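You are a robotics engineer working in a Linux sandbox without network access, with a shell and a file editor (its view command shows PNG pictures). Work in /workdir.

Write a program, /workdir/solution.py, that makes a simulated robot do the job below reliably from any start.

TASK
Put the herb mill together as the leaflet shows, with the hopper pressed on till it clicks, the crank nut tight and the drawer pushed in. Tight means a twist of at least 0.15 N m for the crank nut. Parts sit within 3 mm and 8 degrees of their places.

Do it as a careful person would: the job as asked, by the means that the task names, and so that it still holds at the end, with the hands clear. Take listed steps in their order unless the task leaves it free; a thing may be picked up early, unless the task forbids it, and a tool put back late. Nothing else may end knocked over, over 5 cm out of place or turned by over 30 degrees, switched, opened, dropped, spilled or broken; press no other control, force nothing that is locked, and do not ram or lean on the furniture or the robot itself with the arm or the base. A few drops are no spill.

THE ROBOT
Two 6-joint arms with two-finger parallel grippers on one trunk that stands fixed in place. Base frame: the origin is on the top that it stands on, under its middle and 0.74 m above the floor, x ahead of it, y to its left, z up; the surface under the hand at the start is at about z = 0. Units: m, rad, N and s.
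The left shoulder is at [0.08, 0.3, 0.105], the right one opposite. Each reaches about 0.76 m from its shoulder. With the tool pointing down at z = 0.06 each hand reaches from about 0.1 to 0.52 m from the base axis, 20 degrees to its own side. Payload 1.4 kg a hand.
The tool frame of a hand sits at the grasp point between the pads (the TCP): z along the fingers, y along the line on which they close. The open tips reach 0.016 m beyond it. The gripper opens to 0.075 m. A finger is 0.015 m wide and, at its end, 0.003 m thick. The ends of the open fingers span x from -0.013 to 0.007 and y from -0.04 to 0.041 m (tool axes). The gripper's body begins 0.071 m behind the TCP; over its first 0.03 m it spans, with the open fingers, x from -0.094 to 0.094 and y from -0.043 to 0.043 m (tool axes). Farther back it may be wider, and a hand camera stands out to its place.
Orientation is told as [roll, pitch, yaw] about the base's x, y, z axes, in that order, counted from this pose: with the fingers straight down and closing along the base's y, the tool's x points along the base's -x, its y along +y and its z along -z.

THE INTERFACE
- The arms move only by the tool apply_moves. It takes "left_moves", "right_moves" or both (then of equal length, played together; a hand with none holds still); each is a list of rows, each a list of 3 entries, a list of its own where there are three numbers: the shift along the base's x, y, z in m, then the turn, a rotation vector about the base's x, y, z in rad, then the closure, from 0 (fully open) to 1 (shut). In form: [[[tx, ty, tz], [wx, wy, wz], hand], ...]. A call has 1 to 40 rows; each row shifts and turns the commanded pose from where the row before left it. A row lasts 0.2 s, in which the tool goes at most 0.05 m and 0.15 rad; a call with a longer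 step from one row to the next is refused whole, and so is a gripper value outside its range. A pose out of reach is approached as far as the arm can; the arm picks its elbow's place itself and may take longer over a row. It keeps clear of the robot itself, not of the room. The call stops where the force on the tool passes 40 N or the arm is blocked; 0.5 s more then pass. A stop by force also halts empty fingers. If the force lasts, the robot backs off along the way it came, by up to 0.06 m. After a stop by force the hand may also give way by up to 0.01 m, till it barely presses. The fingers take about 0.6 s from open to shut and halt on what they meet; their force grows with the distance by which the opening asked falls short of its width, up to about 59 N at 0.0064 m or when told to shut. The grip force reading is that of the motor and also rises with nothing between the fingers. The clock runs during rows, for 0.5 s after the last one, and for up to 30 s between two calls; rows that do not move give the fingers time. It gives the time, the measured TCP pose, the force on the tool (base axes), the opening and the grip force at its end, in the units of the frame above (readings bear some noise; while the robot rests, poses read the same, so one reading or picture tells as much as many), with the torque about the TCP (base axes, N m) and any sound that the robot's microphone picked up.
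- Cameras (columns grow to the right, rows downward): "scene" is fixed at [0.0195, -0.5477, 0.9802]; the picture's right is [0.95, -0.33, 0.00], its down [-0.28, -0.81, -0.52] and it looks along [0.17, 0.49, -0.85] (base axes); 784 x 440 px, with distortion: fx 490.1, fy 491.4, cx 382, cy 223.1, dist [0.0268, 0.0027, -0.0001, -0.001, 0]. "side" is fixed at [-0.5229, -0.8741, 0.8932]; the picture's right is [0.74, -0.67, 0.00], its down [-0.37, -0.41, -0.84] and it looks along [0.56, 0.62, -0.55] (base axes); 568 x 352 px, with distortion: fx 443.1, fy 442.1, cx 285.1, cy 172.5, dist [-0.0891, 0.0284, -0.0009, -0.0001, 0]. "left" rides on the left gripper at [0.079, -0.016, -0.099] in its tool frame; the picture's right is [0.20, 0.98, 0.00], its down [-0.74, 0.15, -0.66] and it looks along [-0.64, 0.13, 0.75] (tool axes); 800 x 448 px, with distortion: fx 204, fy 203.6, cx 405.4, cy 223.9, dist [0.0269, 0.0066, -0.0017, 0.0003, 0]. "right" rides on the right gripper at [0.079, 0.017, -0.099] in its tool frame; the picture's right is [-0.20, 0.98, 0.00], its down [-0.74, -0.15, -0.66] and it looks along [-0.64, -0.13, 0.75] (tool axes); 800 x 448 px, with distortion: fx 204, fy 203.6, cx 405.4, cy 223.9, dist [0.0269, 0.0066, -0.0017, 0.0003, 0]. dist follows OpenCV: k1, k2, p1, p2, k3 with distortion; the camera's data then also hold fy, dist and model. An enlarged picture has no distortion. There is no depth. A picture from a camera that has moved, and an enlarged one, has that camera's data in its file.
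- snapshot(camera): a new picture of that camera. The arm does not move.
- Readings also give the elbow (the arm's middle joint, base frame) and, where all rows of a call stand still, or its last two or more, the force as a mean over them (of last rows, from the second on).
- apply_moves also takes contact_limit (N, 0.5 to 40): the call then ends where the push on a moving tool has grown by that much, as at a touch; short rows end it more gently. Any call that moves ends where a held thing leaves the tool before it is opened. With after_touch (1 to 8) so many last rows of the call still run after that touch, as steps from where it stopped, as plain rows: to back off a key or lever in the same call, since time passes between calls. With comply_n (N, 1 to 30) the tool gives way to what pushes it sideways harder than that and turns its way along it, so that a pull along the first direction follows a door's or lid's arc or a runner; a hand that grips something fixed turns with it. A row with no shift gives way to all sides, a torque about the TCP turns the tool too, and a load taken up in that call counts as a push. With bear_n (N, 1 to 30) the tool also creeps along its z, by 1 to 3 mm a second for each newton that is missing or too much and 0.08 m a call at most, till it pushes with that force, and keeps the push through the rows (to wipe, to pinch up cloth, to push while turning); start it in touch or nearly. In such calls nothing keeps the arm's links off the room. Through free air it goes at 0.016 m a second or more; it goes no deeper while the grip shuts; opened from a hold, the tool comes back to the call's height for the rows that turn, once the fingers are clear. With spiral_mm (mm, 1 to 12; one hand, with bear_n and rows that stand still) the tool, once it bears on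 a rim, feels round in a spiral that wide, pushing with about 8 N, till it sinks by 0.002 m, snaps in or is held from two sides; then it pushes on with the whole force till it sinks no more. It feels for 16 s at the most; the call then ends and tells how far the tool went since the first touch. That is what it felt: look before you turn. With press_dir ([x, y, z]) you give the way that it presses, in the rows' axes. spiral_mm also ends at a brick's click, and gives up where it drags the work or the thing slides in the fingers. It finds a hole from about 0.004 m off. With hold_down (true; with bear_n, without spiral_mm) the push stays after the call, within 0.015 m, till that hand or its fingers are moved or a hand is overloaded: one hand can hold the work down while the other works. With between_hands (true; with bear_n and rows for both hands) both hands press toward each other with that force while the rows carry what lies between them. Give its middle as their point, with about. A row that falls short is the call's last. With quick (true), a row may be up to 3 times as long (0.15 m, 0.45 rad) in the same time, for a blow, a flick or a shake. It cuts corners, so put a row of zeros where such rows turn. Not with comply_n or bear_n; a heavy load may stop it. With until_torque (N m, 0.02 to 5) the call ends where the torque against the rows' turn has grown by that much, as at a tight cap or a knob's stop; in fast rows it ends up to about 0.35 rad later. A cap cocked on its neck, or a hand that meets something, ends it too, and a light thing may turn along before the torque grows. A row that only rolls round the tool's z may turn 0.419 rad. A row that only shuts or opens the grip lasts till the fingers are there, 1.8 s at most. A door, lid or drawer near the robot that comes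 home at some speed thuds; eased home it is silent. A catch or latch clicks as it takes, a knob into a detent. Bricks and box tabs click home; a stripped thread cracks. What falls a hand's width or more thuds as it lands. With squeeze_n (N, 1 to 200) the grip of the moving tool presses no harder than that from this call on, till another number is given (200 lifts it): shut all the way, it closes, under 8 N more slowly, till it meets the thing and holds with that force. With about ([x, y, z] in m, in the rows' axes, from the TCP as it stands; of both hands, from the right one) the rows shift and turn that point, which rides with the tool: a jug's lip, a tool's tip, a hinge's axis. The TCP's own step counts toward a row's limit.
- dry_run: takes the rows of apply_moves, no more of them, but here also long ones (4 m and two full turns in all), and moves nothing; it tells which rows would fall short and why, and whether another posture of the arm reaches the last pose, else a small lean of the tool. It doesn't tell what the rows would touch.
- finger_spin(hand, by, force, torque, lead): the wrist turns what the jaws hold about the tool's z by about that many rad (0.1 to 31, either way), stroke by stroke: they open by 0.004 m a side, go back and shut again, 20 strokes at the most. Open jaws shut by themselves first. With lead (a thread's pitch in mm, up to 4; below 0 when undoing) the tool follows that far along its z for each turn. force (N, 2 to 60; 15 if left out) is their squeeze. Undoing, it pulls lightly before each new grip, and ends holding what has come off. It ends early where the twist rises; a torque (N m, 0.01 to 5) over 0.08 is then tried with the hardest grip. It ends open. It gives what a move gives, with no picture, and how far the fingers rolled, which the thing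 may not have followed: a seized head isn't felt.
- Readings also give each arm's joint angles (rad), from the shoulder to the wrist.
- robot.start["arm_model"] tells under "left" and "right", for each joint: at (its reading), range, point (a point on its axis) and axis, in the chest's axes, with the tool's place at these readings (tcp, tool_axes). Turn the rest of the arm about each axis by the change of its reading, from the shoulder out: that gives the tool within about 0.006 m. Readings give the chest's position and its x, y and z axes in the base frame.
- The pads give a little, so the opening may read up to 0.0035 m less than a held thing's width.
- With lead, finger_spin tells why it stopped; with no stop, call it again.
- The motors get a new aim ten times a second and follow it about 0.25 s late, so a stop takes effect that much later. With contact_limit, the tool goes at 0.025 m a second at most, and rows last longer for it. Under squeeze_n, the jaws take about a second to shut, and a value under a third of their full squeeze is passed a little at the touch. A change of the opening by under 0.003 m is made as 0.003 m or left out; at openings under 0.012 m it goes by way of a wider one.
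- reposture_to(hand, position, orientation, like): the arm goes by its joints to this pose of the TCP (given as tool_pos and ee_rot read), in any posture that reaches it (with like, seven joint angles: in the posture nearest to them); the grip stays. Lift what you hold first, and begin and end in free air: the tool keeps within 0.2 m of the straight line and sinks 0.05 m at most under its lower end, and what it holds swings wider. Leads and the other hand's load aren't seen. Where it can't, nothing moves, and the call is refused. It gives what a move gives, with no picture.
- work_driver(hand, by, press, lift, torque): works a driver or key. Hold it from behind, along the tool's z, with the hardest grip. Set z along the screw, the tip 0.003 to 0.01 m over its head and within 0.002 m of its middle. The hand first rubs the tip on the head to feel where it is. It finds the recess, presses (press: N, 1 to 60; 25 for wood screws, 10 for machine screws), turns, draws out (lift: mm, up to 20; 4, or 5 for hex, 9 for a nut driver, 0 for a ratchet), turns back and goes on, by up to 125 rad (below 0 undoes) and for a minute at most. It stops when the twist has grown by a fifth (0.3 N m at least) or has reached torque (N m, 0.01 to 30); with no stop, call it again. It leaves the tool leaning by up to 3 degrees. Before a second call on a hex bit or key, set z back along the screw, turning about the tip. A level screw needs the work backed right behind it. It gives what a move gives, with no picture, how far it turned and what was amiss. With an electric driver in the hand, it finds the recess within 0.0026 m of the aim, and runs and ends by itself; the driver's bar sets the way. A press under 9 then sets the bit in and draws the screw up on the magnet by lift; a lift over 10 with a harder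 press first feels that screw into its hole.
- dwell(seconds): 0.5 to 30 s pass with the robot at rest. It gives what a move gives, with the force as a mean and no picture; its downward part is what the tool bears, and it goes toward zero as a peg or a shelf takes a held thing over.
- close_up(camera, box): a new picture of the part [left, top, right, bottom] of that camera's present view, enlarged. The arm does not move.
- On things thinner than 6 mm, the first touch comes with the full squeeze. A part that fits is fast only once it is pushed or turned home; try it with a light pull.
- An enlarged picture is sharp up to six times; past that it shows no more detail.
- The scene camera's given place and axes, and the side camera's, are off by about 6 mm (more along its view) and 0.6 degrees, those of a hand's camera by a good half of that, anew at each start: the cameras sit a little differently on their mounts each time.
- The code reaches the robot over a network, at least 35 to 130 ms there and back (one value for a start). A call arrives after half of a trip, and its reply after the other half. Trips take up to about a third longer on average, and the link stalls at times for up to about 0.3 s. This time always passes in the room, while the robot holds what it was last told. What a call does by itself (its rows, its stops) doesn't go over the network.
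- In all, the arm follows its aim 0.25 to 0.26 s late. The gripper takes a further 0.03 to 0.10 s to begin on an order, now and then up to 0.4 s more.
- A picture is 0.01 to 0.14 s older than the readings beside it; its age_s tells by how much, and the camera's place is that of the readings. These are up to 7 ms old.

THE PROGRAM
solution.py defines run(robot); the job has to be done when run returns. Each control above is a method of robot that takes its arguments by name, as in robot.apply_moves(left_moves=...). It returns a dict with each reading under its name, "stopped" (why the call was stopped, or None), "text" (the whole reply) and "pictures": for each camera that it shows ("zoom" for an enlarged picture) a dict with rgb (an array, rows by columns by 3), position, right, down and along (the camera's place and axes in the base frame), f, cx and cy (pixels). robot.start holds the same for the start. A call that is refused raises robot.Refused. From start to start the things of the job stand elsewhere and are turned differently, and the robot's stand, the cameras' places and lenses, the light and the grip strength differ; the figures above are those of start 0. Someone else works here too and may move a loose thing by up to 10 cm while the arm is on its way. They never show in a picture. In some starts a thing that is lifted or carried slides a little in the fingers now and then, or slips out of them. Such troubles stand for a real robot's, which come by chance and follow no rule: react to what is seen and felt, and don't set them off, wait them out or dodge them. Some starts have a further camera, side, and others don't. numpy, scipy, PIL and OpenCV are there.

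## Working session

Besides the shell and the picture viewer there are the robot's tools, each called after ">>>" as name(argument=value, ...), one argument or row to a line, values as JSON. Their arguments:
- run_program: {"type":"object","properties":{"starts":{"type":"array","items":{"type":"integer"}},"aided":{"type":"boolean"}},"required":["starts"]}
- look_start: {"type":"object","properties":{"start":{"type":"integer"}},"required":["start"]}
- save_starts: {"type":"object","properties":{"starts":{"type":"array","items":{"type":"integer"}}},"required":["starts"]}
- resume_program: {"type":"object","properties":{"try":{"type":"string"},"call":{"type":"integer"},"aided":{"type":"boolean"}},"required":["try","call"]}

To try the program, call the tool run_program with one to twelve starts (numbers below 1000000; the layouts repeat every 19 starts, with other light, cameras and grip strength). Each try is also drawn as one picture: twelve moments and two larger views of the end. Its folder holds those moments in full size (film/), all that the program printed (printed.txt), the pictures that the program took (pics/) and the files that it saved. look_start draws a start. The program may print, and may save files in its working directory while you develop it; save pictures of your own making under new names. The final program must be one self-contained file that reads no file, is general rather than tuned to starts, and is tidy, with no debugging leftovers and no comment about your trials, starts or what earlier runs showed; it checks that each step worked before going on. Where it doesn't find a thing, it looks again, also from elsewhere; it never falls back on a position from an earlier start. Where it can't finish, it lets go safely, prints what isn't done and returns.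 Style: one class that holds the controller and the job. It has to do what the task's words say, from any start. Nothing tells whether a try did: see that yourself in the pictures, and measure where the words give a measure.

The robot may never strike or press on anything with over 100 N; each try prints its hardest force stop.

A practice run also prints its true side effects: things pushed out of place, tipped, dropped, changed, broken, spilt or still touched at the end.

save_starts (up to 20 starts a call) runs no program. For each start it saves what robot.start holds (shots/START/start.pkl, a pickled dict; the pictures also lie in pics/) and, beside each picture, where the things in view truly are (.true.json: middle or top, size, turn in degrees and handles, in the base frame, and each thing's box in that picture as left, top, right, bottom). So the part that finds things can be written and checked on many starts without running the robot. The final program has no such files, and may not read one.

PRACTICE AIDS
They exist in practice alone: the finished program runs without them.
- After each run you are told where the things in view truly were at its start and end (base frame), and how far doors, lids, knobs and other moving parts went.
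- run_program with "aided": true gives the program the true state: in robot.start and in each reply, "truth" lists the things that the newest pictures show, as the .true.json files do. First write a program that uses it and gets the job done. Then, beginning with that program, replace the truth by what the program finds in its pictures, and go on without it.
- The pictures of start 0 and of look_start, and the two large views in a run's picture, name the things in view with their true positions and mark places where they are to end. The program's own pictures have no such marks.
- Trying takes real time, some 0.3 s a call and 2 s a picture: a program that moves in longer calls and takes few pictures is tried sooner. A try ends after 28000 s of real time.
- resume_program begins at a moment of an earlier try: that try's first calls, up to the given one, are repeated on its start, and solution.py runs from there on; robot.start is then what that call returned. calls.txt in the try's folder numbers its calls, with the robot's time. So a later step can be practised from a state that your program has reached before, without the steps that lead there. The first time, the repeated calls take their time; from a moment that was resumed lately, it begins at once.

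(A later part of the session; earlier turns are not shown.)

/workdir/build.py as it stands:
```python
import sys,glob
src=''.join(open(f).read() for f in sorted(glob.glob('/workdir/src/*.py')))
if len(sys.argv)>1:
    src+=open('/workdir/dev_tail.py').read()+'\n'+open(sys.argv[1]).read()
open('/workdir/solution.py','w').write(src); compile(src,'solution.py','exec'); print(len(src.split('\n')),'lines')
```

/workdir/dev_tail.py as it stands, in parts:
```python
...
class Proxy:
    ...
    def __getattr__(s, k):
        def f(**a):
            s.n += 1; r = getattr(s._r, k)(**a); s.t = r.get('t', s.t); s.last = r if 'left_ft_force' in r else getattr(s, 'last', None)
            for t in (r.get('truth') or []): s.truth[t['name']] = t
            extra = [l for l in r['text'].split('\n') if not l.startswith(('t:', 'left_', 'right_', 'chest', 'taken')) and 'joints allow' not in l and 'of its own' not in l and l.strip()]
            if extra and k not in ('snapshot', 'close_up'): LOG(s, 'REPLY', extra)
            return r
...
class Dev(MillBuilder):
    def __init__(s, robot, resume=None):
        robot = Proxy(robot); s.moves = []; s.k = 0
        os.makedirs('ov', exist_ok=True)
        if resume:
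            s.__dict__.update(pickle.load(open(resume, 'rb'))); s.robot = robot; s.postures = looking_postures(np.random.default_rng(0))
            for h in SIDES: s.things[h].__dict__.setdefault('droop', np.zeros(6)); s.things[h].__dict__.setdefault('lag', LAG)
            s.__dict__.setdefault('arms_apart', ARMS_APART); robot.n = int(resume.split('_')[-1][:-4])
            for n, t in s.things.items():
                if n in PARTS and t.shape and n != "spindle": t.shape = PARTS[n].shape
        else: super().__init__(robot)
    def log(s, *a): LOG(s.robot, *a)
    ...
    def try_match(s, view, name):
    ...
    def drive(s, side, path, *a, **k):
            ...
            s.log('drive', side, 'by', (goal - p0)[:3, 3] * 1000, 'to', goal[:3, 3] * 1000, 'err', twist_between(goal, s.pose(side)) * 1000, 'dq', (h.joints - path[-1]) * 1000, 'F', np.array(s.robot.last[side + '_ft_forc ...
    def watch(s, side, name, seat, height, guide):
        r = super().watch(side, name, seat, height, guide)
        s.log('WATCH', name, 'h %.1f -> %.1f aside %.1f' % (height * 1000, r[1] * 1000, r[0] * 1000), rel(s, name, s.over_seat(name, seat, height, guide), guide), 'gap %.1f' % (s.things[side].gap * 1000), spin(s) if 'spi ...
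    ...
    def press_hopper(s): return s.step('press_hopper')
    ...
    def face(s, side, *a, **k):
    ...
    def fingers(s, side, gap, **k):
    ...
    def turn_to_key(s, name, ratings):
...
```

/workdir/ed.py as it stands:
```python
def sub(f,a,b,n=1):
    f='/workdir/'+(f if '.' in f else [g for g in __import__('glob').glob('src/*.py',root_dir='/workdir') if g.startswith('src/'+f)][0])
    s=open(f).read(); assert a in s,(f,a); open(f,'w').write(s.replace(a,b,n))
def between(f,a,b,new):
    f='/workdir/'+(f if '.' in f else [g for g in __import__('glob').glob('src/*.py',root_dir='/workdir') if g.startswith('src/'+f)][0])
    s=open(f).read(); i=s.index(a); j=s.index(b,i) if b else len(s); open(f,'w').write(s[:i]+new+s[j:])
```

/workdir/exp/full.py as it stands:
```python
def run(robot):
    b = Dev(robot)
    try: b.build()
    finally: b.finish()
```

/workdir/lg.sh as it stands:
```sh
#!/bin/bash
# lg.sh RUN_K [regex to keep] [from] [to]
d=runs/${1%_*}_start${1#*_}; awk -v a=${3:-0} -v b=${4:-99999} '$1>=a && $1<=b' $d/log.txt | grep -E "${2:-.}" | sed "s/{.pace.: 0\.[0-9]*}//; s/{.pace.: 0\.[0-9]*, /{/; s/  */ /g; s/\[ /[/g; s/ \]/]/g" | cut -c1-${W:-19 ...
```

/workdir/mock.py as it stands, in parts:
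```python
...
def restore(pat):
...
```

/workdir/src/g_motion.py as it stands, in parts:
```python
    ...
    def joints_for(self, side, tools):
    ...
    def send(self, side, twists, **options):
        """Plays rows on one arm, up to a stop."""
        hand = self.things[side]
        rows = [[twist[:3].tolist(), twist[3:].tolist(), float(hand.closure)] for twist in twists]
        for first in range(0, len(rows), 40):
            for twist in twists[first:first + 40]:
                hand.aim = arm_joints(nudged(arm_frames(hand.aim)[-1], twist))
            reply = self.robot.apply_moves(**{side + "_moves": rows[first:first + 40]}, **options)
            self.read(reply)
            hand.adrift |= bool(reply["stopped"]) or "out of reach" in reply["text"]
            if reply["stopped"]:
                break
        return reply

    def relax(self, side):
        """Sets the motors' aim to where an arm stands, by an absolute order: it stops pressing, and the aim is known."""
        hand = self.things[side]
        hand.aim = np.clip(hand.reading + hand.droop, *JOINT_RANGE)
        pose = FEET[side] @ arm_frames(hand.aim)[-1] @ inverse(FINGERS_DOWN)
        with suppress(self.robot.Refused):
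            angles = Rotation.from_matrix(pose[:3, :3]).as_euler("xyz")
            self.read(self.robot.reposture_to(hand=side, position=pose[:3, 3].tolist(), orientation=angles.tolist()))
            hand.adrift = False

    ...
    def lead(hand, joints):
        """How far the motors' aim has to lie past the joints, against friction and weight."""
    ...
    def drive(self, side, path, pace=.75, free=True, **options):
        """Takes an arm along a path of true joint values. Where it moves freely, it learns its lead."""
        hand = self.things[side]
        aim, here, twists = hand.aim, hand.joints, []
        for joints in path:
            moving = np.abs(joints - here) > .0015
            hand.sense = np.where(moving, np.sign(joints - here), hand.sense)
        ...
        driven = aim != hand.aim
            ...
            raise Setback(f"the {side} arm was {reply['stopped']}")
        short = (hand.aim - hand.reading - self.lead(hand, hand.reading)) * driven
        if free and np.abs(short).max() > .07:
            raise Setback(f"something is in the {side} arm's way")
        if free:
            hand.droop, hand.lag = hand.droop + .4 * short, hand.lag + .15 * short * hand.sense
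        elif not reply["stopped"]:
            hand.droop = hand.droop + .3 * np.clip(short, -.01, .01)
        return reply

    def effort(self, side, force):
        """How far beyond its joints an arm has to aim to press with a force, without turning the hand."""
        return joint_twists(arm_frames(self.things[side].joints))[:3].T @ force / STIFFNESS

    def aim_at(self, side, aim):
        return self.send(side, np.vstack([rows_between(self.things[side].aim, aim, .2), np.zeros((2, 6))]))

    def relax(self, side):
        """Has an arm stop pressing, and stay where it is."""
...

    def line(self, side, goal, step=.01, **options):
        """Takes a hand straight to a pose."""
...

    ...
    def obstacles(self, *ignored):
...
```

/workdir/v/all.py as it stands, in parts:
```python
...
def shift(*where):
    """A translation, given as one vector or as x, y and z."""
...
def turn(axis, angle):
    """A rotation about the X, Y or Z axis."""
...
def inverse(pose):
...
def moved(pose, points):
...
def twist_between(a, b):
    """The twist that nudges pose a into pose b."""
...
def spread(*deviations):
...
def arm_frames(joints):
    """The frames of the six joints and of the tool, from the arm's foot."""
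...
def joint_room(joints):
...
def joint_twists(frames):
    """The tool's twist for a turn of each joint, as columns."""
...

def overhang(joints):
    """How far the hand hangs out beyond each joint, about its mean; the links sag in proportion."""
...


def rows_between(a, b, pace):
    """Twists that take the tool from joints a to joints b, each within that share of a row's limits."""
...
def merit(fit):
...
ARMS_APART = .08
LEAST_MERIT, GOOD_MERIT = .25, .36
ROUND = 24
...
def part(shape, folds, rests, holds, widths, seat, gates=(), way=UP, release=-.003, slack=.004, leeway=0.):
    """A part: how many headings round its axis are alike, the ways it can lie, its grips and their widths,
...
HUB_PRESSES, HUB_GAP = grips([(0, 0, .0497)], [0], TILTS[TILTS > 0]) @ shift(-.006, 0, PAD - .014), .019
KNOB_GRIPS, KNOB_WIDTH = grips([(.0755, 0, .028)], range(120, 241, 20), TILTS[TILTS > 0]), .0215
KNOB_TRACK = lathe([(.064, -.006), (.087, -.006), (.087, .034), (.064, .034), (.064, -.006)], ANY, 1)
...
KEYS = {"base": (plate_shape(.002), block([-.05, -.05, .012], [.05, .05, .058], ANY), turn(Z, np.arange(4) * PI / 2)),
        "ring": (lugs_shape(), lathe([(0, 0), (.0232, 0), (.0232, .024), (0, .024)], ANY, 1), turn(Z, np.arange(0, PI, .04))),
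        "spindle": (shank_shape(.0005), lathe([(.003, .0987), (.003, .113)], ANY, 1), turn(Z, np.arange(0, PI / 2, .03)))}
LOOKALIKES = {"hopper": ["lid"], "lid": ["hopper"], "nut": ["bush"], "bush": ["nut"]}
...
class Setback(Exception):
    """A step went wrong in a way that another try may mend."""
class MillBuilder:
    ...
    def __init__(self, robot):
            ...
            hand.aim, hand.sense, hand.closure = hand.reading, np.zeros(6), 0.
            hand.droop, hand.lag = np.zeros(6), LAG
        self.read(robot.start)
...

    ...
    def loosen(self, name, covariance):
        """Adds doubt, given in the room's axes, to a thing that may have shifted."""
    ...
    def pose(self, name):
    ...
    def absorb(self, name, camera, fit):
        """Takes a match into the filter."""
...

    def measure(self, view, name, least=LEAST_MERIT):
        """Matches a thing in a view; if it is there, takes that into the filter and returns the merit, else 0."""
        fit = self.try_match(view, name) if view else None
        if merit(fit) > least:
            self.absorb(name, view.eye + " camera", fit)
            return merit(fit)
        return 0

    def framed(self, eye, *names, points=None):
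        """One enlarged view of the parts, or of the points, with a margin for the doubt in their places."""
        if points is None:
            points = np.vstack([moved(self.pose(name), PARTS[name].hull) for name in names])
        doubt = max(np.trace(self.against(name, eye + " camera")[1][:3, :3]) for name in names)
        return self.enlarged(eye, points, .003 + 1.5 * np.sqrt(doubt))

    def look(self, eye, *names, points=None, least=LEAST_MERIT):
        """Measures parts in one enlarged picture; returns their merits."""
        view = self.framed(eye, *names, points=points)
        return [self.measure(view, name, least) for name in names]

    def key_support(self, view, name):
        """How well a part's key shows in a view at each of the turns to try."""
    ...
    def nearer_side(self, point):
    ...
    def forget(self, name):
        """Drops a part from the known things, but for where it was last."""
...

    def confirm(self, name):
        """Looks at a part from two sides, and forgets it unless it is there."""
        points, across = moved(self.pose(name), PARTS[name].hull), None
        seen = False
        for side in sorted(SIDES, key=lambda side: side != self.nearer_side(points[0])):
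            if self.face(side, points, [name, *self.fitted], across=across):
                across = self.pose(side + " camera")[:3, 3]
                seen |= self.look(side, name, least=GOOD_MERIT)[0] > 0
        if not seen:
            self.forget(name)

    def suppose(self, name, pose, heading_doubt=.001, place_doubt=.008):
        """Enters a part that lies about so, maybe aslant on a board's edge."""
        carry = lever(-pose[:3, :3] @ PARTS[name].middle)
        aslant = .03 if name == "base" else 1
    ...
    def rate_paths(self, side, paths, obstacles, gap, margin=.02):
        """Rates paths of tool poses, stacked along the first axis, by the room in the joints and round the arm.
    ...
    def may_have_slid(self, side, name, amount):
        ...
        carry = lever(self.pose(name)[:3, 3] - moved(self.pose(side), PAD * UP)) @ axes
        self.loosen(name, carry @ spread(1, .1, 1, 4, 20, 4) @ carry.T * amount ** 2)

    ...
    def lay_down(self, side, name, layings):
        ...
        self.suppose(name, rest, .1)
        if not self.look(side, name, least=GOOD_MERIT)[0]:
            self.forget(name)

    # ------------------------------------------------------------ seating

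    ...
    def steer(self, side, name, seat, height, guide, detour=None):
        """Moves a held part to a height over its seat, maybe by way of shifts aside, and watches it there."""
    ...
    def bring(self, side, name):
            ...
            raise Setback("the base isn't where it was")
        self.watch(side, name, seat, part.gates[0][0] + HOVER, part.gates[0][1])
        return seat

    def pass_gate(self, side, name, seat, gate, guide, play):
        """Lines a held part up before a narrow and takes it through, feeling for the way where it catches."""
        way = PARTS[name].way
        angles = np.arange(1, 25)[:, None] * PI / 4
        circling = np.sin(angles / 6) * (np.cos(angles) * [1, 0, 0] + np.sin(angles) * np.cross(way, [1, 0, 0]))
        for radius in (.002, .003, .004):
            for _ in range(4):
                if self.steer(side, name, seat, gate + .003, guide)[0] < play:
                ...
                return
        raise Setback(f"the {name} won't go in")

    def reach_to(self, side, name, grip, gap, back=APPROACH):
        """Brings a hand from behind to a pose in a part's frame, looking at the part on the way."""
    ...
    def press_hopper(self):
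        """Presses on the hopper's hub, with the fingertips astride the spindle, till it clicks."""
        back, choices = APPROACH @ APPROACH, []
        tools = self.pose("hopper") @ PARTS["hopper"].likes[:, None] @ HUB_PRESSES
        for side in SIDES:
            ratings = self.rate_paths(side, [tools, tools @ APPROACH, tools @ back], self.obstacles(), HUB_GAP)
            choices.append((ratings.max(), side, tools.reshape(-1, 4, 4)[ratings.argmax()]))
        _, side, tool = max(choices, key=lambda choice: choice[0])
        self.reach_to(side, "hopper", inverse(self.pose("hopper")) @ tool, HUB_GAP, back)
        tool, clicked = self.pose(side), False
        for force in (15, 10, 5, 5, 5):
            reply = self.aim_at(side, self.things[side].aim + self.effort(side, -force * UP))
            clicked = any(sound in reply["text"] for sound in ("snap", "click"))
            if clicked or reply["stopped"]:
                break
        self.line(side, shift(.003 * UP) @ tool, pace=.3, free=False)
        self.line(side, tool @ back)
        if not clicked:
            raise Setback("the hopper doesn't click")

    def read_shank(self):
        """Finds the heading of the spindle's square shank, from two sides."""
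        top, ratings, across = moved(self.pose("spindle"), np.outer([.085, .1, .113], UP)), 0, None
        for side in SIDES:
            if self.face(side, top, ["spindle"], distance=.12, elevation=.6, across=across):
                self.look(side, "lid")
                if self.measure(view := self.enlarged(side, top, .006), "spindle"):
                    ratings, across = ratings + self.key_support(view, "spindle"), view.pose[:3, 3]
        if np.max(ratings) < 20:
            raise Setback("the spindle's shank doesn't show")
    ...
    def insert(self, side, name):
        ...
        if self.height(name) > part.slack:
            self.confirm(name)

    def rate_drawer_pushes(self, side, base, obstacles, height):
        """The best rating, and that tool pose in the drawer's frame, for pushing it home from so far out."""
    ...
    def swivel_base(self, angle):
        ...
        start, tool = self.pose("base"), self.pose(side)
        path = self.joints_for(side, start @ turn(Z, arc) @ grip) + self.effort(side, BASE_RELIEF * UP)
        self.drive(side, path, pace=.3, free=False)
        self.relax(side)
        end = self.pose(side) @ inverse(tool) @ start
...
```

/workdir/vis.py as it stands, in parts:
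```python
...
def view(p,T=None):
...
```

View /workdir/v/a.png

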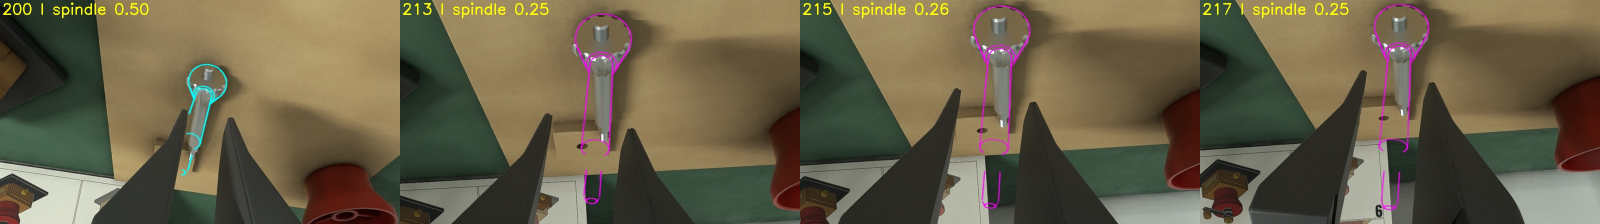

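```bash
cd /workdir && sed -n 215,290p src/b_shapes.py && python3 - <<'E'
from ed import *
sub('g','''    def relax(self, side):
        """Sets the motors' aim to where an arm stands, by an absolute order: it stops pressing, and the aim is known."""''','''    def reset_aim(self, side):
        """After a stop the motors' aim is unknown. An absolute order sets it to where the arm stands."""''')
sub('g','''        hand = self.things[side]
        aim, here, twists = hand.aim, hand.joints, []''','''        hand = self.things[side]
        if hand.adrift:
            self.reset_aim(side)
        aim, here, twists = hand.aim, hand.joints, []''')
between('g','''        short = (hand.aim''','''        return reply

    def effort''','''        short = (hand.aim - hand.reading - self.lead(hand, hand.reading)) * driven
        if free and np.abs(short).max() > (.25 if hand.adrift else .07):
            hand.adrift = True
            raise Setback(f"the {side} arm doesn't get there")
        if free and not hand.adrift:
            hand.droop, hand.lag = hand.droop + .4 * short, hand.lag + .15 * short * hand.sense
        elif not hand.adrift:
            hand.droop = hand.droop + .3 * np.clip(short, -.01, .01)
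''')
between('g','''    def aim_at(''','''    def line(''','''    def aim_at(self, side, *aims):
        """Takes the motors' aim through the given joints."""
        aims = [self.things[side].aim, *aims]
        return self.send(side, np.vstack([rows_between(a, b, .35) for a, b in zip(aims, aims[1:])] + [np.zeros((2, 6))]))

''')
sub('g','''    def effort(self, side, force):
        """How far beyond its joints an arm has to aim to press with a force, without turning the hand."""
        return joint_twists(arm_frames(self.things[side].joints))[:3].T @ force / STIFFNESS

''','')
sub('a','''def overhang(''','''def effort(joints, force):
    """How far beyond its joints an arm has to aim to press with a force, without turning the hand."""
    return joint_twists(arm_frames(joints))[:3].T @ force / STIFFNESS


def overhang(''')
sub('k','''        path = self.joints_for(side, start @ turn(Z, arc) @ grip) + self.effort(side, BASE_RELIEF * UP)
        self.drive(side, path, pace=.3, free=False)
        self.relax(side)''','''        hand, path = self.things[side], self.joints_for(side, start @ turn(Z, arc) @ grip)
        self.drive(side, path + effort(hand.joints, BASE_RELIEF * UP), pace=.3, free=False)
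        self.aim_at(side, hand.reading + hand.droop)''')
sub('f','''            hand.droop, hand.lag = np.zeros(6), LAG''','''            hand.droop, hand.lag, hand.adrift = np.zeros(6), LAG, True''')
# wider retry
between('h','''    def measure(''','''    def framed(''','''    def measure(self, view, name, least=LEAST_MERIT):
        """Matches a thing in a view; if it is there, takes that into the filter and returns the merit, else 0.

        A part that matches poorly where it should be, and well a little farther off, is taken to be there.
        """
        fit = self.try_match(view, name) if view else None
        if fit and name in PARTS and merit(fit) < GOOD_MERIT:
            doubt = self.doubt.copy()
            self.loosen(name, spread(*[.003] * 3, *[.005 if name == "base" else .025] * 3))
            if merit(wider := self.try_match(view, name)) > max(GOOD_MERIT, merit(fit) + .1):
                fit = wider
            else:
                self.doubt = doubt
        if merit(fit) > least:
            self.absorb(name, view.eye + " camera", fit)
            return merit(fit)
        return 0

''')
between('h','''    def confirm(''','''    def suppose(''','''    def confirm(self, name):
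        """Looks at a part from two sides, and forgets it unless it is there."""
        points, across, merits = moved(self.pose(name), PARTS[name].hull), None, []
        near = self.nearer_side(points[0])
        for _ in range(2):
            for side in (near, OTHER[near]):
                if self.face(side, points, [name, *self.fitted], across=across):
                    across = self.pose(side + " camera")[:3, 3]
                    merits += self.look(side, name)
                    break
        if not (merits and all(merits)):
            self.forget(name)

''')
sub('i','''        if not self.look(side, name, least=GOOD_MERIT)[0]:
            self.forget(name)

    # ---''','''        self.confirm(name)

    # ---''')
sub('i','spread(1, .1, 1, 4, 20, 4)','spread(1, .1, 1, 6, 20, 8)')
sub('e','turn(Z, np.arange(0, PI, .04))','turn(Z, np.arange(-39, 40) * .04)')
sub('e','turn(Z, np.arange(0, PI / 2, .03))','turn(Z, np.arange(-26, 27) * .03)')
sub('i','''        self.watch(side, name, seat, part.gates[0][0] + HOVER, part.gates[0][1])
        return seat
''','''        self.watch(side, name, seat, part.gates[0][0] + HOVER, part.gates[0][1])
        return seat

    def check_lugs(self):
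        """Reads anew, with both hands, which way the ring's lugs point: it may have turned in the fingers."""
        views = [view for eye in SIDES if self.measure(view := self.framed(eye, "ring"), "ring")]
        ratings = sum(self.key_support(view, "ring") for view in views)
        if np.max(ratings) > LEAST_SUPPORT:
            self.turn_to_key("ring", ratings)
''')
between('i','''        for radius in (.002, .003, .004):''','''        raise Setback(f"the {name} won't''','''        level = gate + .003
        for radius in (.002, .003, .004):
            if name == "ring":
                self.check_lugs()
            for _ in range(4):
                aside, height = self.steer(side, name, seat, level, guide)
                if aside < play:
                    break
                if abs(height - level) > .0015:
                    level = max(level, height) + .002
            for depth, detour in ((.006, None), (.007, radius * circling)):
                if (height := self.steer(side, name, seat, gate - depth, guide, detour)[1]) < gate - .002:
                    return
            level = max(gate, height) + .005
''')
sub('i','np.max(ratings) < 20','np.max(ratings) < LEAST_SUPPORT')
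sub('e','LEAST_MERIT, GOOD_MERIT = .25, .36','LEAST_MERIT, GOOD_MERIT, LEAST_SUPPORT = .25, .36, 20')
between('i','''        back, choices = APPROACH @ APPROACH, []''','''    def read_shank(''','''        back, choices = APPROACH @ APPROACH, []
        tools = (self.pose("hopper") @ PARTS["hopper"].likes[:, None] @ HUB_PRESSES).reshape(-1, 4, 4)
        for side in SIDES:
            ratings = self.rate_paths(side, [tools, tools @ APPROACH, tools @ back], self.obstacles(), HUB_GAP)
            for tool, rating in zip(tools[ratings > 0], ratings[ratings > 0]):
                joints = self.joints_for(side, tool)
                beyond = effort(joints, -PRESSES[-1] * UP)
                choices.append((rating * (joint_room(joints + beyond) > 0) / norm(beyond), side, tool))
        if not choices:
            raise Setback("no hand can press the hopper")
        _, side, tool = max(choices, key=lambda choice: choice[0])
        self.reach_to(side, "hopper", inverse(self.pose("hopper")) @ tool, HUB_GAP, back)
        hand, tool = self.things[side], self.pose(side)
        for force in PRESSES:
            reply = self.aim_at(side, hand.aim + effort(hand.joints, -force * UP), hand.aim)
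            clicked = any(sound in reply["text"] for sound in ("snap", "click"))
            if clicked or reply["stopped"]:
                break
        self.line(side, shift(.003 * UP) @ tool, pace=.3, free=False)
        self.line(side, tool @ back)
        if not clicked:
            raise Setback("the hopper doesn't click")

''')
sub('e','KNOB_GRIPS, KNOB','PRESSES = (30, 36, 42)\nKNOB_GRIPS, KNOB')
sub('dev_tail.py',"s.things[h].__dict__.setdefault('lag', LAG)","s.things[h].__dict__.setdefault('lag', LAG); s.things[h].adrift = True")
sub('dev_tail.py',"    def watch(s,","""    def reset_aim(s, side):
        super().reset_aim(side); s.log('RESET', side, s.things[side].adrift)
    def aim_at(s, side, *aims):
        h = s.things[side]; p0 = s.pose(side); d = aims[0] - h.aim; r = super().aim_at(side, *aims)
        s.log('AIM', side, d * 1000, 'tilt %.0f' % np.degrees(np.arccos(-p0[2, 2])), 'moved', twist_between(p0, s.pose(side)) * 1000, 'F', np.array(r[side + '_ft_force'])); return r
    def watch(s,""")
sub('dev_tail.py',"'taken'))","'taken', 'stops so'))")
E
grep -n "relax" src/*; python3 build.py exp/full.py; cat > t_tmp.py <<'E'
from mock import *
import traceback
for k in (38,48,54,39,40,41):
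    b=restore(f'043_start{k}/ck_press_hopper_2*' if k not in (40,41) else f'043_start{k}/ck_press_hopper_3*')
    def rt(side,name,grip,gap,back):
        T=b.pose(name)@grip; j=b.joints_for(side,T); e=effort(j,-30*UP); t=twist_between(arm_frames(j)[-1],arm_frames(j+e)[-1])
        print(k,side,'tilt %.0f'%np.degrees(np.arccos(-T[2,2])),j,e,'dx %.3f'%norm(t[:3])); raise Setback()
    b.reach_to=rt
    try: b.press_hopper()
    except Setback: pass
E
python3 t_tmp.py
```

```text
    hub = [(.0132, HUB_HEIGHT), (.0132, .0467), (.009, .0467), (.009, HUB_HEIGHT)]
    return joined(lathe(wall, RED, .002, (2, 3, 6, 7, 8, 9)), lathe(hub, RED, .0012, (0, 3)))


def bush_shape():
    wall = [(.0062, 0), (.0083, 0), (.0083, .0075), (.0115, .0075), (.0115, .0187), (.0062, .0187), (.0062, 0)]
    return lathe(wall, [BRASS] * 5 + [ANY], .0007, (6,))


def lid_shape():
    disc = [(.0065, 0), (.0405, 0), (.0405, .0055), (.045, .0055), (.045, .008), (.013, .011), (.013, .021),
            (.0066, .021), (.0065, 0)]
    return lathe(disc, [RED] * 5 + [GREY, GREY, ANY], .0015, (2, 8))


def crank_shape():
    half, top, hole = .011, .012, .0037
    square = [(hole, hole), (-hole, hole), (-hole, -hole), (hole, -hole), (hole, hole)]
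    knob = [(.0068, .0047), (.0114, .016), (.0114, .0305), (.0077, .0343), (0, .0343)]
    return joined(block([-half, -half, 0], [half, half, top], GREY, .0012),
                  *[wire([(x, y, z) for x, y in square], .0006) for z in (0, top)],
                  block([half, -.007, 0], [.085, .007, .0047], GREY, .002),
                  placed(shift(.0755, 0, 0), lathe(knob, WOOD, .0012, (1, 2, 3))))


def nut_shape():
    wall = [(.0032, 0), (.0085, 0), (.0085, .004), (.0132, .004), (.0132, .0133), (.0032, .0133), (.0032, 0)]
    return lathe(wall, [BRASS] * 5 + [ANY], .0007, (6,))


def drawer_shape():
    side, top, back, front, wall, step = .0352, .032, .0565, -.0308, .004, .002
    edges = []
    for x, y, heights in ((side, back, (0, top)), (side - wall, back - wall, (wall, top))):
        edges += [[(-x, front, z), (-x, y, z), (x, y, z), (x, front, z)] for z in heights]
        edges += [[(corner, y, z) for z in heights] for corner in (x, -x)]
    knob = lathe([(.0067, .0387), (.0067, .0447), (.0102, .0447), (.0102, .0567), (0, .0567)], BRASS, step / 2)
    return joined(block([-side, front, 0], [wall - side, back, top], WOOD), block([side - wall, front, 0], [side, back, top], WOOD),
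                  block([-side, back - wall, 0], [side, back, top], WOOD), block([-side, front, 0], [side, back, wall], WOOD),
                  block([-.042, -.0387, 0], [.042, front, .0373], WOOD, step),
                  placed(shift(0, 0, .0188) @ turn(X, PI / 2), knob), *[wire(chain, step) for chain in edges])


BOARD_HALF, BOARD_OFFSET, BOARD_TOP = np.array([.165, .15]), .29, .008
# The left board's holder, the leaflet, the walls and the tub, about the point between the boards.
SURROUNDINGS = joined(block([.068, .188, 0], [.112, .232, .018], ANY),
                      placed(shift(.169, 0, .001) @ turn(Y, .52), block([0, -.21, 0], [.2, .21, .3], ANY)),
                      block([.37, -1, 0], [1, 1, 1], ANY), block([-1, .57, 0], [1, 1, 1], ANY),
                      block([-.22, -.95, 0], [.15, -.64, .07], ANY))
# The camera's pole, the arms' feet, and the room that the robot keeps free round its shoulders.
STAND = joined(block([-.045, -.045, 0], [.045, .045, 1], ANY),
               *[placed(foot, block([-.04, -half, 0], [.04, half, top], ANY))
                 for foot in FEET.values() for half, top in ((.103, .008), (.04, .05))],
               solid(lathes=[(foot, np.array([(.06, 0), (.06, .14), (0, .17)])) for foot in FEET.values()]))


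def board_shape(offset):
    x, y = BOARD_HALF
    rim = [(x, y, BOARD_TOP), (-x, y, BOARD_TOP), (-x, -y, BOARD_TOP), (x, -y, BOARD_TOP), (x, y, BOARD_TOP)]
    return placed(shift(0, offset, 0), joined(block([-x, -y, 0], [x, y, BOARD_TOP], BOARD), wire(rim, .006)))


BENCH = joined(board_shape(BOARD_OFFSET), board_shape(-BOARD_OFFSET), SURROUNDINGS)
BOARD_RIMS = BENCH.points.reshape(2, -1, 3)


def ground_height(points):
    """The height of the bench under points that are given in its frame."""
    return BOARD_TOP * ((np.abs(points[..., X]) < BOARD_HALF[X])
                        & (np.abs(np.abs(points[..., Y]) - BOARD_OFFSET) < BOARD_HALF[Y]))

2278 lines
38 left tilt 23 [-0.8039  0.4932  1.2418  1.023   0.0017 -0.0101] [ 0.      0.1596  0.1127  0.1474 -0.002   0.0007] dx 0.115
48 right tilt 22 [ 0.5638 -0.0346  1.8755  0.9138  0.0129  0.0502] [ 0.      0.1099  0.1133  0.15    0.0002 -0.0009] dx 0.091
54 left tilt 23 [-0.5247  0.2084  1.6103  0.9333  0.0429  0.0819] [ 0.      0.1341  0.1136  0.1521 -0.0098  0.0011] dx 0.101
39 left tilt 31 [-0.9795  0.7146  0.8943  1.0017 -0.106  -0.1193] [ 0.      0.189   0.1241  0.2514  0.0321 -0.004 ] dx 0.158
40 left tilt 31 [-0.735   0.0115  1.8592  0.893  -0.3717 -0.7722] [0.     0.1178 0.1166 0.1778 0.0888 0.0021] dx 0.104
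41 left tilt 23 [-0.2235  0.1235  1.7198  0.949   0.1962  0.4989] [ 0.      0.1241  0.1119  0.1388 -0.0332 -0.0004] dx 0.094
```

>>> run_program(
  starts=[57,61,62,63,64,66,69,70],
  aided=true,
)

```text
start 57: the program ran to its end; ended at 995 s after 694 calls; force stops 0; side effects: none; picture: runs/045_start57/film.png
truly, at the start (base frame, m): mill base middle [0.356, -0.025, 0.035], turned -60.0 degrees; ring burr middle [0.2, 0.041, 0.012], turned -126.0 degrees; burr spindle middle [0.13, 0.167, 0.056], turned 5.0 degrees; bearing bush middle [0.327, -0.212, 0.018], turned -63.0 degrees; hopper lid middle [0.378, -0.376, 0.019], turned 75.0 degrees; mill crank middle [0.145, -0.132, 0.017], turned 58.0 degrees; mill drawer middle [0.37, 0.364, 0.027], turned 150.0 degrees; mill hopper middle [0.253, 0.221, 0.038], turned -71.0 degrees; crank nut middle [0.293, -0.415, 0.015], turned -161.0 degrees; parts board middle [0.316, 0.277, 0.009], turned -90.0 degrees; parts board middle [0.318, -0.303, 0.004], turned -90.0 degrees; leaflet middle [0.578, -0.012, 0.133], turned -90.0 degrees
truly, at the end (base frame, m): mill base middle [0.356, -0.025, 0.035], turned -60.0 degrees; ring burr middle [0.366, -0.02, 0.07], turned -61.0 degrees; burr spindle middle [0.367, -0.02, 0.107], turned 119.0 degrees; bearing bush middle [0.367, -0.02, 0.106], turned -40.0 degrees; hopper lid middle [0.367, -0.02, 0.123], turned 143.0 degrees; mill crank middle [0.388, -0.053, 0.152], turned -58.0 degrees; mill drawer middle [0.348, -0.029, 0.031], turned -60.0 degrees; mill hopper middle [0.366, -0.019, 0.088], turned -85.0 degrees; crank nut middle [0.368, -0.021, 0.155], turned -28.0 degrees; parts board middle [0.318, -0.303, 0.004], turned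 -90.0 degrees; parts board middle [0.316, 0.277, 0.009], turned -90.0 degrees
The mill is put together.

start 61: the program ran to its end; ended at 1280 s after 911 calls; force stops 0; side effects: none; picture: runs/045_start61/film.png
truly, at the start (base frame, m): mill base middle [0.375, -0.005, 0.035], turned -22.0 degrees; ring burr middle [0.377, 0.412, 0.019], turned 95.0 degrees; burr spindle middle [0.22, 0.063, 0.056], turned 160.0 degrees; bearing bush middle [0.324, -0.258, 0.018], turned 132.0 degrees; hopper lid middle [0.423, -0.19, 0.019], turned -78.0 degrees; mill crank middle [0.204, -0.287, 0.025], turned 62.0 degrees; mill drawer middle [0.249, 0.26, 0.027], turned 57.0 degrees; mill hopper middle [0.452, 0.265, 0.038], turned 158.0 degrees; crank nut middle [0.401, -0.277, 0.015], turned 68.0 degrees; parts board middle [0.346, 0.258, 0.009], turned -90.0 degrees; parts board middle [0.346, -0.322, 0.004], turned -90.0 degrees; leaflet middle [0.607, -0.032, 0.133], turned -90.0 degrees
truly, at the end (base frame, m): mill base middle [0.334, -0.032, 0.035], turned -22.0 degrees; ring burr middle [0.338, -0.021, 0.07], turned -22.0 degrees; burr spindle middle [0.34, -0.021, 0.107], turned 62.0 degrees; bearing bush middle [0.339, -0.021, 0.106], turned 171.0 degrees; hopper lid middle [0.339, -0.02, 0.123], turned -54.0 degrees; mill crank middle [0.375, -0.037, 0.152], turned -24.0 degrees; mill drawer middle [0.33, -0.04, 0.031], turned -23.0 degrees; mill hopper middle [0.339, -0.021, 0.088], turned 125.0 degrees; crank nut middle [0.34, -0.021, 0.155], turned -122.0 degrees; parts board middle [0.346, 0.258, 0.009], turned -90.0 degrees; parts board middle [0.346, -0.322, 0.004], turned -90.0 degrees
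Trying to fit the ring: the base isn't where it was.
Trying to fit the bush: the bush isn't well in the hand.
Trying to tighten the nut: the left arm doesn't get there.
The mill is put together.

start 62: the program ran to its end; ended at 1215 s after 766 calls; force stops 0; side effects: none; picture: runs/045_start62/film.png
truly, at the start (base frame, m): mill base middle [0.307, 0.004, 0.035], turned 94.0 degrees; ring burr middle [0.503, 0.291, 0.02], turned -15.0 degrees; burr spindle middle [0.376, 0.155, 0.064], turned -49.0 degrees; bearing bush middle [0.535, -0.29, 0.01], turned 85.0 degrees; hopper lid middle [0.359, -0.237, 0.019], turned 11.0 degrees; mill crank middle [0.215, -0.291, 0.025], turned -25.0 degrees; mill drawer middle [0.303, 0.323, 0.027], turned -157.0 degrees; mill hopper middle [0.562, 0.38, 0.036], turned 91.0 degrees; crank nut middle [0.194, -0.19, 0.015], turned -97.0 degrees; parts board middle [0.375, 0.285, 0.009], turned -94.0 degrees; parts board middle [0.332, -0.293, 0.004], turned -94.0 degrees; leaflet middle [0.614, -0.023, 0.133], turned -94.0 degrees
truly, at the end (base frame, m): mill base middle [0.307, 0.005, 0.035], turned 94.0 degrees; ring burr middle [0.295, 0.003, 0.07], turned -86.0 degrees; burr spindle middle [0.294, 0.004, 0.107], turned -85.0 degrees; bearing bush middle [0.294, 0.004, 0.106], turned 84.0 degrees; hopper lid middle [0.293, 0.004, 0.123], turned 82.0 degrees; mill crank middle [0.287, 0.043, 0.152], turned 97.0 degrees; mill drawer middle [0.315, 0.006, 0.031], turned 94.0 degrees; mill hopper middle [0.294, 0.004, 0.088], turned 39.0 degrees; crank nut middle [0.293, 0.005, 0.155], turned 163.0 degrees; parts board middle [0.332, -0.293, 0.004], turned -94.0 degrees; parts board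 middle [0.375, 0.285, 0.009], turned -94.0 degrees
Trying to fit the bush: the bush isn't well in the hand.
Trying to fit the bush: the right arm was stopped in row 12 (right hand): the held thing left the tool; the commanded pose is now the measured one.
The mill is put together.

start 63: the program ran to its end; ended at 946 s after 666 calls; force stops 0; side effects: none; picture: runs/045_start63/film.png
truly, at the start (base frame, m): mill base middle [0.342, -0.013, 0.035], turned -114.0 degrees; ring burr middle [0.354, 0.164, 0.02], turned 64.0 degrees; burr spindle middle [0.417, 0.419, 0.064], turned 78.0 degrees; bearing bush middle [0.286, -0.3, 0.018], turned -165.0 degrees; hopper lid middle [0.42, -0.194, 0.019], turned 41.0 degrees; mill crank middle [0.407, -0.386, 0.025], turned -85.0 degrees; mill drawer middle [0.202, 0.226, 0.027], turned -20.0 degrees; mill hopper middle [0.511, 0.383, 0.036], turned -164.0 degrees; crank nut middle [0.479, -0.384, 0.015], turned -102.0 degrees; parts board middle [0.361, -0.305, 0.004], turned -87.0 degrees; parts board middle [0.336, 0.275, 0.009], turned -88.0 degrees; leaflet middle [0.61, -0.003, 0.133], turned -87.0 degrees
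truly, at the end (base frame, m): mill base middle [0.342, -0.013, 0.035], turned -114.0 degrees; ring burr middle [0.353, -0.017, 0.07], turned 66.0 degrees; burr spindle middle [0.354, -0.018, 0.107], turned -116.0 degrees; bearing bush middle [0.354, -0.018, 0.106], turned -123.0 degrees; hopper lid middle [0.354, -0.018, 0.123], turned 79.0 degrees; mill crank middle [0.34, -0.055, 0.152], turned -111.0 degrees; mill drawer middle [0.334, -0.01, 0.031], turned -114.0 degrees; mill hopper middle [0.353, -0.018, 0.088], turned 147.0 degrees; crank nut middle [0.354, -0.019, 0.155], turned 46.0 degrees; parts board middle [0.361, -0.305, 0.004], turned -87.0 degrees; parts board middle [0.336, 0.275, 0.009], turned -88.0 degrees
The mill is put together.

start 64: the program ran to its end; ended at 1180 s after 787 calls; force stops 0; side effects: none; picture: runs/045_start64/film.png
truly, at the start (base frame, m): mill base middle [0.341, -0.026, 0.035], turned 52.0 degrees; ring burr middle [0.425, 0.23, 0.02], turned 111.0 degrees; burr spindle middle [0.208, 0.227, 0.064], turned -129.0 degrees; bearing bush middle [0.173, -0.336, 0.018], turned 60.0 degrees; hopper lid middle [0.497, -0.423, 0.017], turned -31.0 degrees; mill crank middle [0.298, -0.46, 0.027], turned -79.0 degrees; mill drawer middle [0.253, 0.372, 0.027], turned 162.0 degrees; mill hopper middle [0.448, 0.349, 0.038], turned -173.0 degrees; crank nut middle [0.369, -0.234, 0.015], turned 34.0 degrees; parts board middle [0.358, 0.262, 0.009], turned -93.0 degrees; parts board middle [0.327, -0.318, 0.004], turned -93.0 degrees; washing tub middle [0.296, -0.785, 0.03], turned -90.0 degrees; tea towel middle [0.279, -0.804, 0.028], its own corners [[0.287, -0.705, 0.009], [0.387, -0.748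, 0.005], [0.343, -0.804, 0.035], [0.163, -0.796, 0.005]], 17% lying open; leaflet middle [0.604, -0.042, 0.133], turned -93.0 degrees
truly, at the end (base frame, m): mill base middle [0.341, -0.026, 0.035], turned 52.0 degrees; ring burr middle [0.331, -0.019, 0.07], turned 53.0 degrees; burr spindle middle [0.332, -0.017, 0.107], turned -133.0 degrees; bearing bush middle [0.332, -0.017, 0.107], turned 9.0 degrees; hopper lid middle [0.332, -0.017, 0.124], turned 76.0 degrees; mill crank middle [0.356, 0.014, 0.152], turned 52.0 degrees; mill drawer middle [0.348, -0.031, 0.031], turned 52.0 degrees; mill hopper middle [0.332, -0.018, 0.089], turned 144.0 degrees; crank nut middle [0.333, -0.016, 0.155], turned 29.0 degrees; parts board middle [0.327, -0.318, 0.004], turned -93.0 degrees; parts board middle [0.358, 0.262, 0.009], turned -93.0 degrees
Trying to tighten the nut: the nut isn't where it was.
The mill is put together.

start 66: the program ran to its end; ended at 1175 s after 813 calls; force stops 0; side effects: none; picture: runs/045_start66/film.png
truly, at the start (base frame, m): mill base middle [0.362, 0.161, 0.035], turned 159.0 degrees; ring burr middle [0.386, 0.352, 0.02], turned -49.0 degrees; burr spindle middle [0.221, 0.257, 0.056], turned -163.0 degrees; bearing bush middle [0.206, 0.114, 0.01], turned -115.0 degrees; hopper lid middle [0.475, -0.232, 0.019], turned -14.0 degrees; mill crank middle [0.202, -0.184, 0.025], turned 169.0 degrees; mill drawer middle [0.211, 0.385, 0.027], turned -19.0 degrees; mill hopper middle [0.29, 0.565, 0.038], turned 151.0 degrees; crank nut middle [0.193, -0.077, 0.015], turned 53.0 degrees; parts board middle [0.377, 0.46, 0.009], turned -92.0 degrees; parts board middle [0.356, -0.119, 0.004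], turned -92.0 degrees; leaflet middle [0.628, 0.161, 0.133], turned -92.0 degrees; washing tub middle [0.296, -0.585, 0.03], turned -90.0 degrees; tea towel middle [0.279, -0.604, 0.028], its own corners [[0.287, -0.505, 0.009], [0.387, -0.548, 0.005], [0.343, -0.604, 0.035], [0.163, -0.596, 0.005]], 17% lying open
truly, at the end (base frame, m): mill base middle [0.362, 0.161, 0.035], turned 159.0 degrees; ring burr middle [0.358, 0.15, 0.07], turned -22.0 degrees; burr spindle middle [0.357, 0.151, 0.107], turned -113.0 degrees; bearing bush middle [0.357, 0.151, 0.107], turned -120.0 degrees; hopper lid middle [0.357, 0.151, 0.124], turned 5.0 degrees; mill crank middle [0.32, 0.165, 0.152], turned 159.0 degrees; mill drawer middle [0.365, 0.17, 0.031], turned 159.0 degrees; mill hopper middle [0.358, 0.151, 0.089], turned 63.0 degrees; crank nut middle [0.356, 0.151, 0.155], turned -2.0 degrees; parts board middle [0.377, 0.46, 0.009], turned -92.0 degrees; parts board middle [0.356, -0.119, 0.004], turned -92.0 degrees; washing tub middle [0.296, -0.585, 0.03], turned -90.0 degrees; tea towel middle [0.279, -0.604, 0.028], its own corners [[0.287, -0.505, 0.009], [0.387, -0.548, 0.005], [0.343, -0.604, 0.035], [0.163, -0.596, 0.005]], 17% lying open; leaflet middle [0.628, 0.161, 0.133], turned -92.0 degrees
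Trying to tighten the nut: the fingers missed the crank's knob.
Trying to fit the drawer: the right arm doesn't get there.
The mill is put together.

start 69: the program ran to its end; ended at 1046 s after 699 calls; force stops 0; side effects: none; picture: runs/045_start69/film.png
truly, at the start (base frame, m): mill base middle [0.34, 0.043, 0.035], turned -18.0 degrees; ring burr middle [0.358, 0.212, 0.02], turned -16.0 degrees; burr spindle middle [0.251, 0.429, 0.064], turned 47.0 degrees; bearing bush middle [0.353, -0.055, 0.01], turned 127.0 degrees; hopper lid middle [0.428, -0.21, 0.019], turned 137.0 degrees; mill crank middle [0.2, -0.187, 0.025], turned 109.0 degrees; mill drawer middle [0.507, 0.49, 0.027], turned 67.0 degrees; mill hopper middle [0.505, 0.361, 0.038], turned -171.0 degrees; crank nut middle [0.219, -0.277, 0.015], turned -83.0 degrees; parts board middle [0.346, -0.238, 0.004], turned -92.0 degrees; parts board middle [0.371, 0.342, 0.009], turned -92.0 degrees; leaflet middle [0.62, 0.041, 0.133], turned -92.0 degrees; washing tub middle [0.296, -0.685, 0.03], turned -90.0 degrees; tea towel middle [0.279, -0.704, 0.028], its own corners [[0.287, -0.605, 0.009], [0.387, -0.648, 0.005], [0.343, -0.704, 0.035], [0.163, -0.696, 0.005]], 17% lying open
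truly, at the end (base frame, m): mill base middle [0.34, 0.043, 0.035], turned -18.0 degrees; ring burr middle [0.343, 0.055, 0.07], turned -18.0 degrees; burr spindle middle [0.344, 0.056, 0.107], turned 154.0 degrees; hopper lid middle [0.344, 0.057, 0.123], turned -155.0 degrees; mill crank middle [0.38, 0.042, 0.153], turned -22.0 degrees; mill drawer middle [0.338, 0.035, 0.031], turned -18.0 degrees; mill hopper middle [0.344, 0.056, 0.088], turned 137.0 degrees; crank nut middle [0.345, 0.057, 0.155], turned 0.0 degrees; parts board middle [0.346, -0.238, 0.004], turned -92.0 degrees; parts board middle [0.371, 0.342, 0.009], turned -92.0 degrees
Trying to fit the bush: the right arm was stopped in row 6 (right hand): the held thing left the tool; the commanded pose is now the measured one.
The mill is put together.

start 70: the program ran to its end; ended at 1192 s after 837 calls; force stops 0; side effects: none; picture: runs/045_start70/film.png
truly, at the start (base frame, m): mill base middle [0.373, 0.257, 0.035], turned -88.0 degrees; ring burr middle [0.263, 0.638, 0.02], turned 75.0 degrees; burr spindle middle [0.259, 0.378, 0.056], turned -27.0 degrees; bearing bush middle [0.169, 0.117, 0.018], turned 51.0 degrees; hopper lid middle [0.366, 0.065, 0.019], turned 9.0 degrees; mill crank middle [0.414, -0.043, 0.025], turned -138.0 degrees; mill drawer middle [0.162, 0.652, 0.027], turned -164.0 degrees; mill hopper middle [0.461, 0.594, 0.038], turned 174.0 degrees; crank nut middle [0.193, -0.083, 0.015], turned -14.0 degrees; leaflet middle [0.578, 0.281, 0.133], turned -91.0 degrees; washing tub middle [0.296, -0.485, 0.03], turned -90.0 degrees; tea towel middle [0.279, -0.504, 0.028], its own corners [[0.287, -0.405, 0.009], [0.387, -0.448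, 0.005], [0.343, -0.504, 0.035], [0.163, -0.496, 0.005]], 17% lying open; parts board middle [0.32, 0.574, 0.009], turned -91.0 degrees; parts board middle [0.314, -0.006, 0.004], turned -91.0 degrees
truly, at the end (base frame, m): mill base middle [0.373, 0.257, 0.035], turned -88.0 degrees; ring burr middle [0.385, 0.258, 0.07], turned 91.0 degrees; burr spindle middle [0.386, 0.258, 0.107], turned -90.0 degrees; bearing bush middle [0.386, 0.258, 0.106], turned 135.0 degrees; hopper lid middle [0.386, 0.258, 0.123], turned 23.0 degrees; mill crank middle [0.388, 0.219, 0.153], turned -87.0 degrees; mill drawer middle [0.365, 0.256, 0.031], turned -88.0 degrees; mill hopper middle [0.385, 0.258, 0.088], turned 135.0 degrees; crank nut middle [0.386, 0.257, 0.155], turned -57.0 degrees; tea towel middle [0.279, -0.504, 0.028], its own corners [[0.287, -0.405, 0.009], [0.387, -0.448, 0.005], [0.343, -0.504, 0.035], [0.163, -0.496, 0.005]], 17% lying open; washing tub middle [0.296, -0.485, 0.03], turned -90.0 degrees; leaflet middle [0.578, 0.281, 0.133], turned -91.0 degrees; parts board middle [0.32, 0.574, 0.009], turned -91.0 degrees; parts board middle [0.314, -0.006, 0.004], turned -91.0 degrees
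Trying to tighten the nut: the crank doesn't show.
The mill is put together.
```

```bash
cd /workdir; for k in 57 61 62 63 64 66 69 70; do echo "== $k"; W=190 ./lg.sh 045_$k 'heard|AIM|END fit (hopper|bush)|SETB|out of reach|blocked|RESET .* True'; done
```

```text
== 57
 225 288.7 END fit hopper h 0.5 [4.1 -1.4 -0.6] tilt 0/0 yaw -16/-85.0 [0.367, -0.019, 0.089]
 237 307.3 REPLY ['heard: snap']
 237 307.3 AIM right [0. 148. 113.8 154.2 -14. -0.6] tilt 23 moved [0.2 0.6 -3.8 -9.7 3.7 -2.8] F [-0.7 -2.2 4.1]
 299 357.6 END fit bush h -1.6 [6.5 -2.4 -1.4] tilt 2/0 yaw 29/-34.0 [0.366, -0.019, 0.106]
== 61
 87 174.1 SETBACK fit ring Setback("the base isn't where it was") ['fit', 'insert', 'bring']
 269 383.8 END fit hopper h 1.4 [1.3 0.9 0.3] tilt 1/0 yaw -37/125.0 [0.339, -0.021, 0.089]
 279 402.2 REPLY ['heard: snap']
 279 402.2 AIM right [0. 141.8 113.4 151. 12.1 -0.5] tilt 22 moved [-1.4 0.2 -3.7 -6.7 6. -1.1] F [-1. -2.1 4.4]
 374 478.3 SETBACK fit bush Setback("the bush isn't well in the hand") ['fit', 'insert', 'pass_gate', 'steer', 'watch', 'watch', 'check_hold']
 473 584.4 END fit bush h 1.0 [0.4 8.3 1.3] tilt 2/0 yaw 53/141.0 [0.339, -0.021, 0.106]
 768 1046.3 SETBACK tighten_nut Setback("the left arm doesn't get there") ['tighten_nut', 'rest', 'drive', 'drive']
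== 62
 214 289.5 END fit hopper h 0.3 [12.1 -1. -1.2] tilt 0/0 yaw -56/40.0 [0.295, 0.004, 0.089]
 224 307.6 REPLY ['heard: snap']
 224 307.6 AIM right [0. 138.9 113.6 151.9 -13.2 -1.8] tilt 23 moved [0.1 0.2 -5.9 -14.7 3.1 0.8] F [-0.6 -2.2 3.3]
 240 345.0 SETBACK fit bush Setback("the bush isn't well in the hand") ['fit', 'pick', 'check_hold']
 270 421.1 REPLY ['heard: thud', 'stopped in row 12 (right hand): the held thing left the tool; the commanded pose is now the measured one']
 270 421.1 SETBACK fit bush Setback('the right arm was stopped in row 12 (right hand): the held thing left the tool; the commanded pose is now the measured one') ['fit', 'lay_down', 'travel'
 367 536.0 END fit bush h -0.3 [12.1 2.8 -0.5] tilt 2/0 yaw 19/62.0 [0.295, 0.004, 0.106]
 591 839.9 REPLY ['heard: pop']
== 63
 207 269.4 REPLY ["left hand out of reach, approached as far as the arm can: row 1 (row 1: the arm can't take that pose from this posture; short by 0.0 m and 0.052 rad)"]
 211 272.2 END fit hopper h 0.3 [11.3 -2.8 -0.7] tilt 0/0 yaw -55/147.0 [0.353, -0.017, 0.089]
 224 293.1 REPLY ['heard: snap']
 224 293.1 AIM right [0. 146.4 113.1 148.7 -8. -0.2] tilt 22 moved [0.6 0.5 -3.8 -11.8 8.8 1.1] F [-1.4 -2.5 -1.2]
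 295 354.8 END fit bush h -1.2 [9.9 -2.5 -0.8] tilt 1/0 yaw 21/-143.0 [0.354, -0.017, 0.106]
== 64
 216 269.1 END fit hopper h 0.4 [-2.8 0.9 -0.7] tilt 0/0 yaw -52/141.0 [0.332, -0.019, 0.089]
 226 287.5 REPLY ['heard: snap']
 226 287.5 AIM right [0. 137. 112.4 142.9 32.1 -1.9] tilt 23 moved [-0.8 -0.5 -4.6 -4.5 9.9 2.] F [-1.5 0.9 3.6]
 338 412.8 END fit bush h -1.0 [-2.4 2.3 -0.7] tilt 2/0 yaw 37/7.0 [0.332, -0.018, 0.106]
 534 670.8 REPLY ['heard: pop']
 615 896.1 SETBACK tighten_nut Setback("the nut isn't where it was") ['tighten_nut', 'wind_crank', 'turn_nut', 'turn_nut']
== 66
 215 281.4 END fit hopper h 2.3 [1.7 2.8 1.3] tilt 0/0 yaw -83/69.0 [0.358, 0.15, 0.089]
 225 298.8 REPLY ['heard: snap']
 225 298.8 AIM left [0. 115. 115.4 167.2 -96.3 1.2] tilt 30 moved [-1.1 -0.4 -4. 1.7 12.3 2.] F [0.6 2.1 4.2]
 302 369.5 END fit bush h 1.8 [1.2 2.8 2.1] tilt 2/0 yaw -6/-113.0 [0.358, 0.15, 0.106]
 566 658.8 SETBACK tighten_nut Setback("the fingers missed the crank's knob") ['tighten_nut']
 598 711.3 REPLY ['heard: pop']
 757 1086.8 SETBACK fit drawer Setback("the right arm doesn't get there") ['fit', 'lay_down', 'confirm', 'face', 'face', 'take_vantage', 'drive', 'drive']
== 69
 209 281.6 END fit hopper h -0.9 [3.6 -0.7 -1.9] tilt 1/0 yaw -47/138.0 [0.344, 0.055, 0.089]
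 219 298.9 REPLY ['heard: snap']
 219 298.9 AIM left [0. 133.9 113.3 150.1 20.3 2.2] tilt 23 moved [-0.8 0.4 -3.4 5. 5. -0.5] F [-1.5 -1.1 3.9]
 238 344.9 SETBACK fit bush Setback('the right arm was stopped in row 6 (right hand): the held thing left the tool; the commanded pose is now the measured one') ['fit', 'lay_down', 'travel',
 343 466.7 END fit bush h 0.2 [1.8 1.4 -0.7] tilt 3/0 yaw 58/12.0 [0.344, 0.054, 0.106]
 412 539.9 REPLY ['left hand out of reach, approached as far as the arm can: row 6 (row 6: the arm would meet the other arm; short by 0.003 m and 0.0 rad)']
 563 760.5 REPLY ['heard: pop']
== 70
 209 281.2 END fit hopper h 0.0 [8.1 -5.2 -1.] tilt 1/0 yaw -44/135.0 [0.385, 0.258, 0.089]
 218 295.1 REPLY ['heard: snap']
 218 295.1 AIM left [0. 119.8 111.6 136.7 -27.2 1.2] tilt 23 moved [-1.4 -0.1 -3.5 5.1 9.8 2.2] F [-1.5 1.5 4.6]
 277 344.3 END fit bush h -1.2 [7.6 -4.5 -0.9] tilt 3/0 yaw 77/124.0 [0.385, 0.258, 0.106]
 675 937.6 SETBACK tighten_nut Setback("the crank doesn't show") ['tighten_nut', 'wind_crank', 'find_crank']
```

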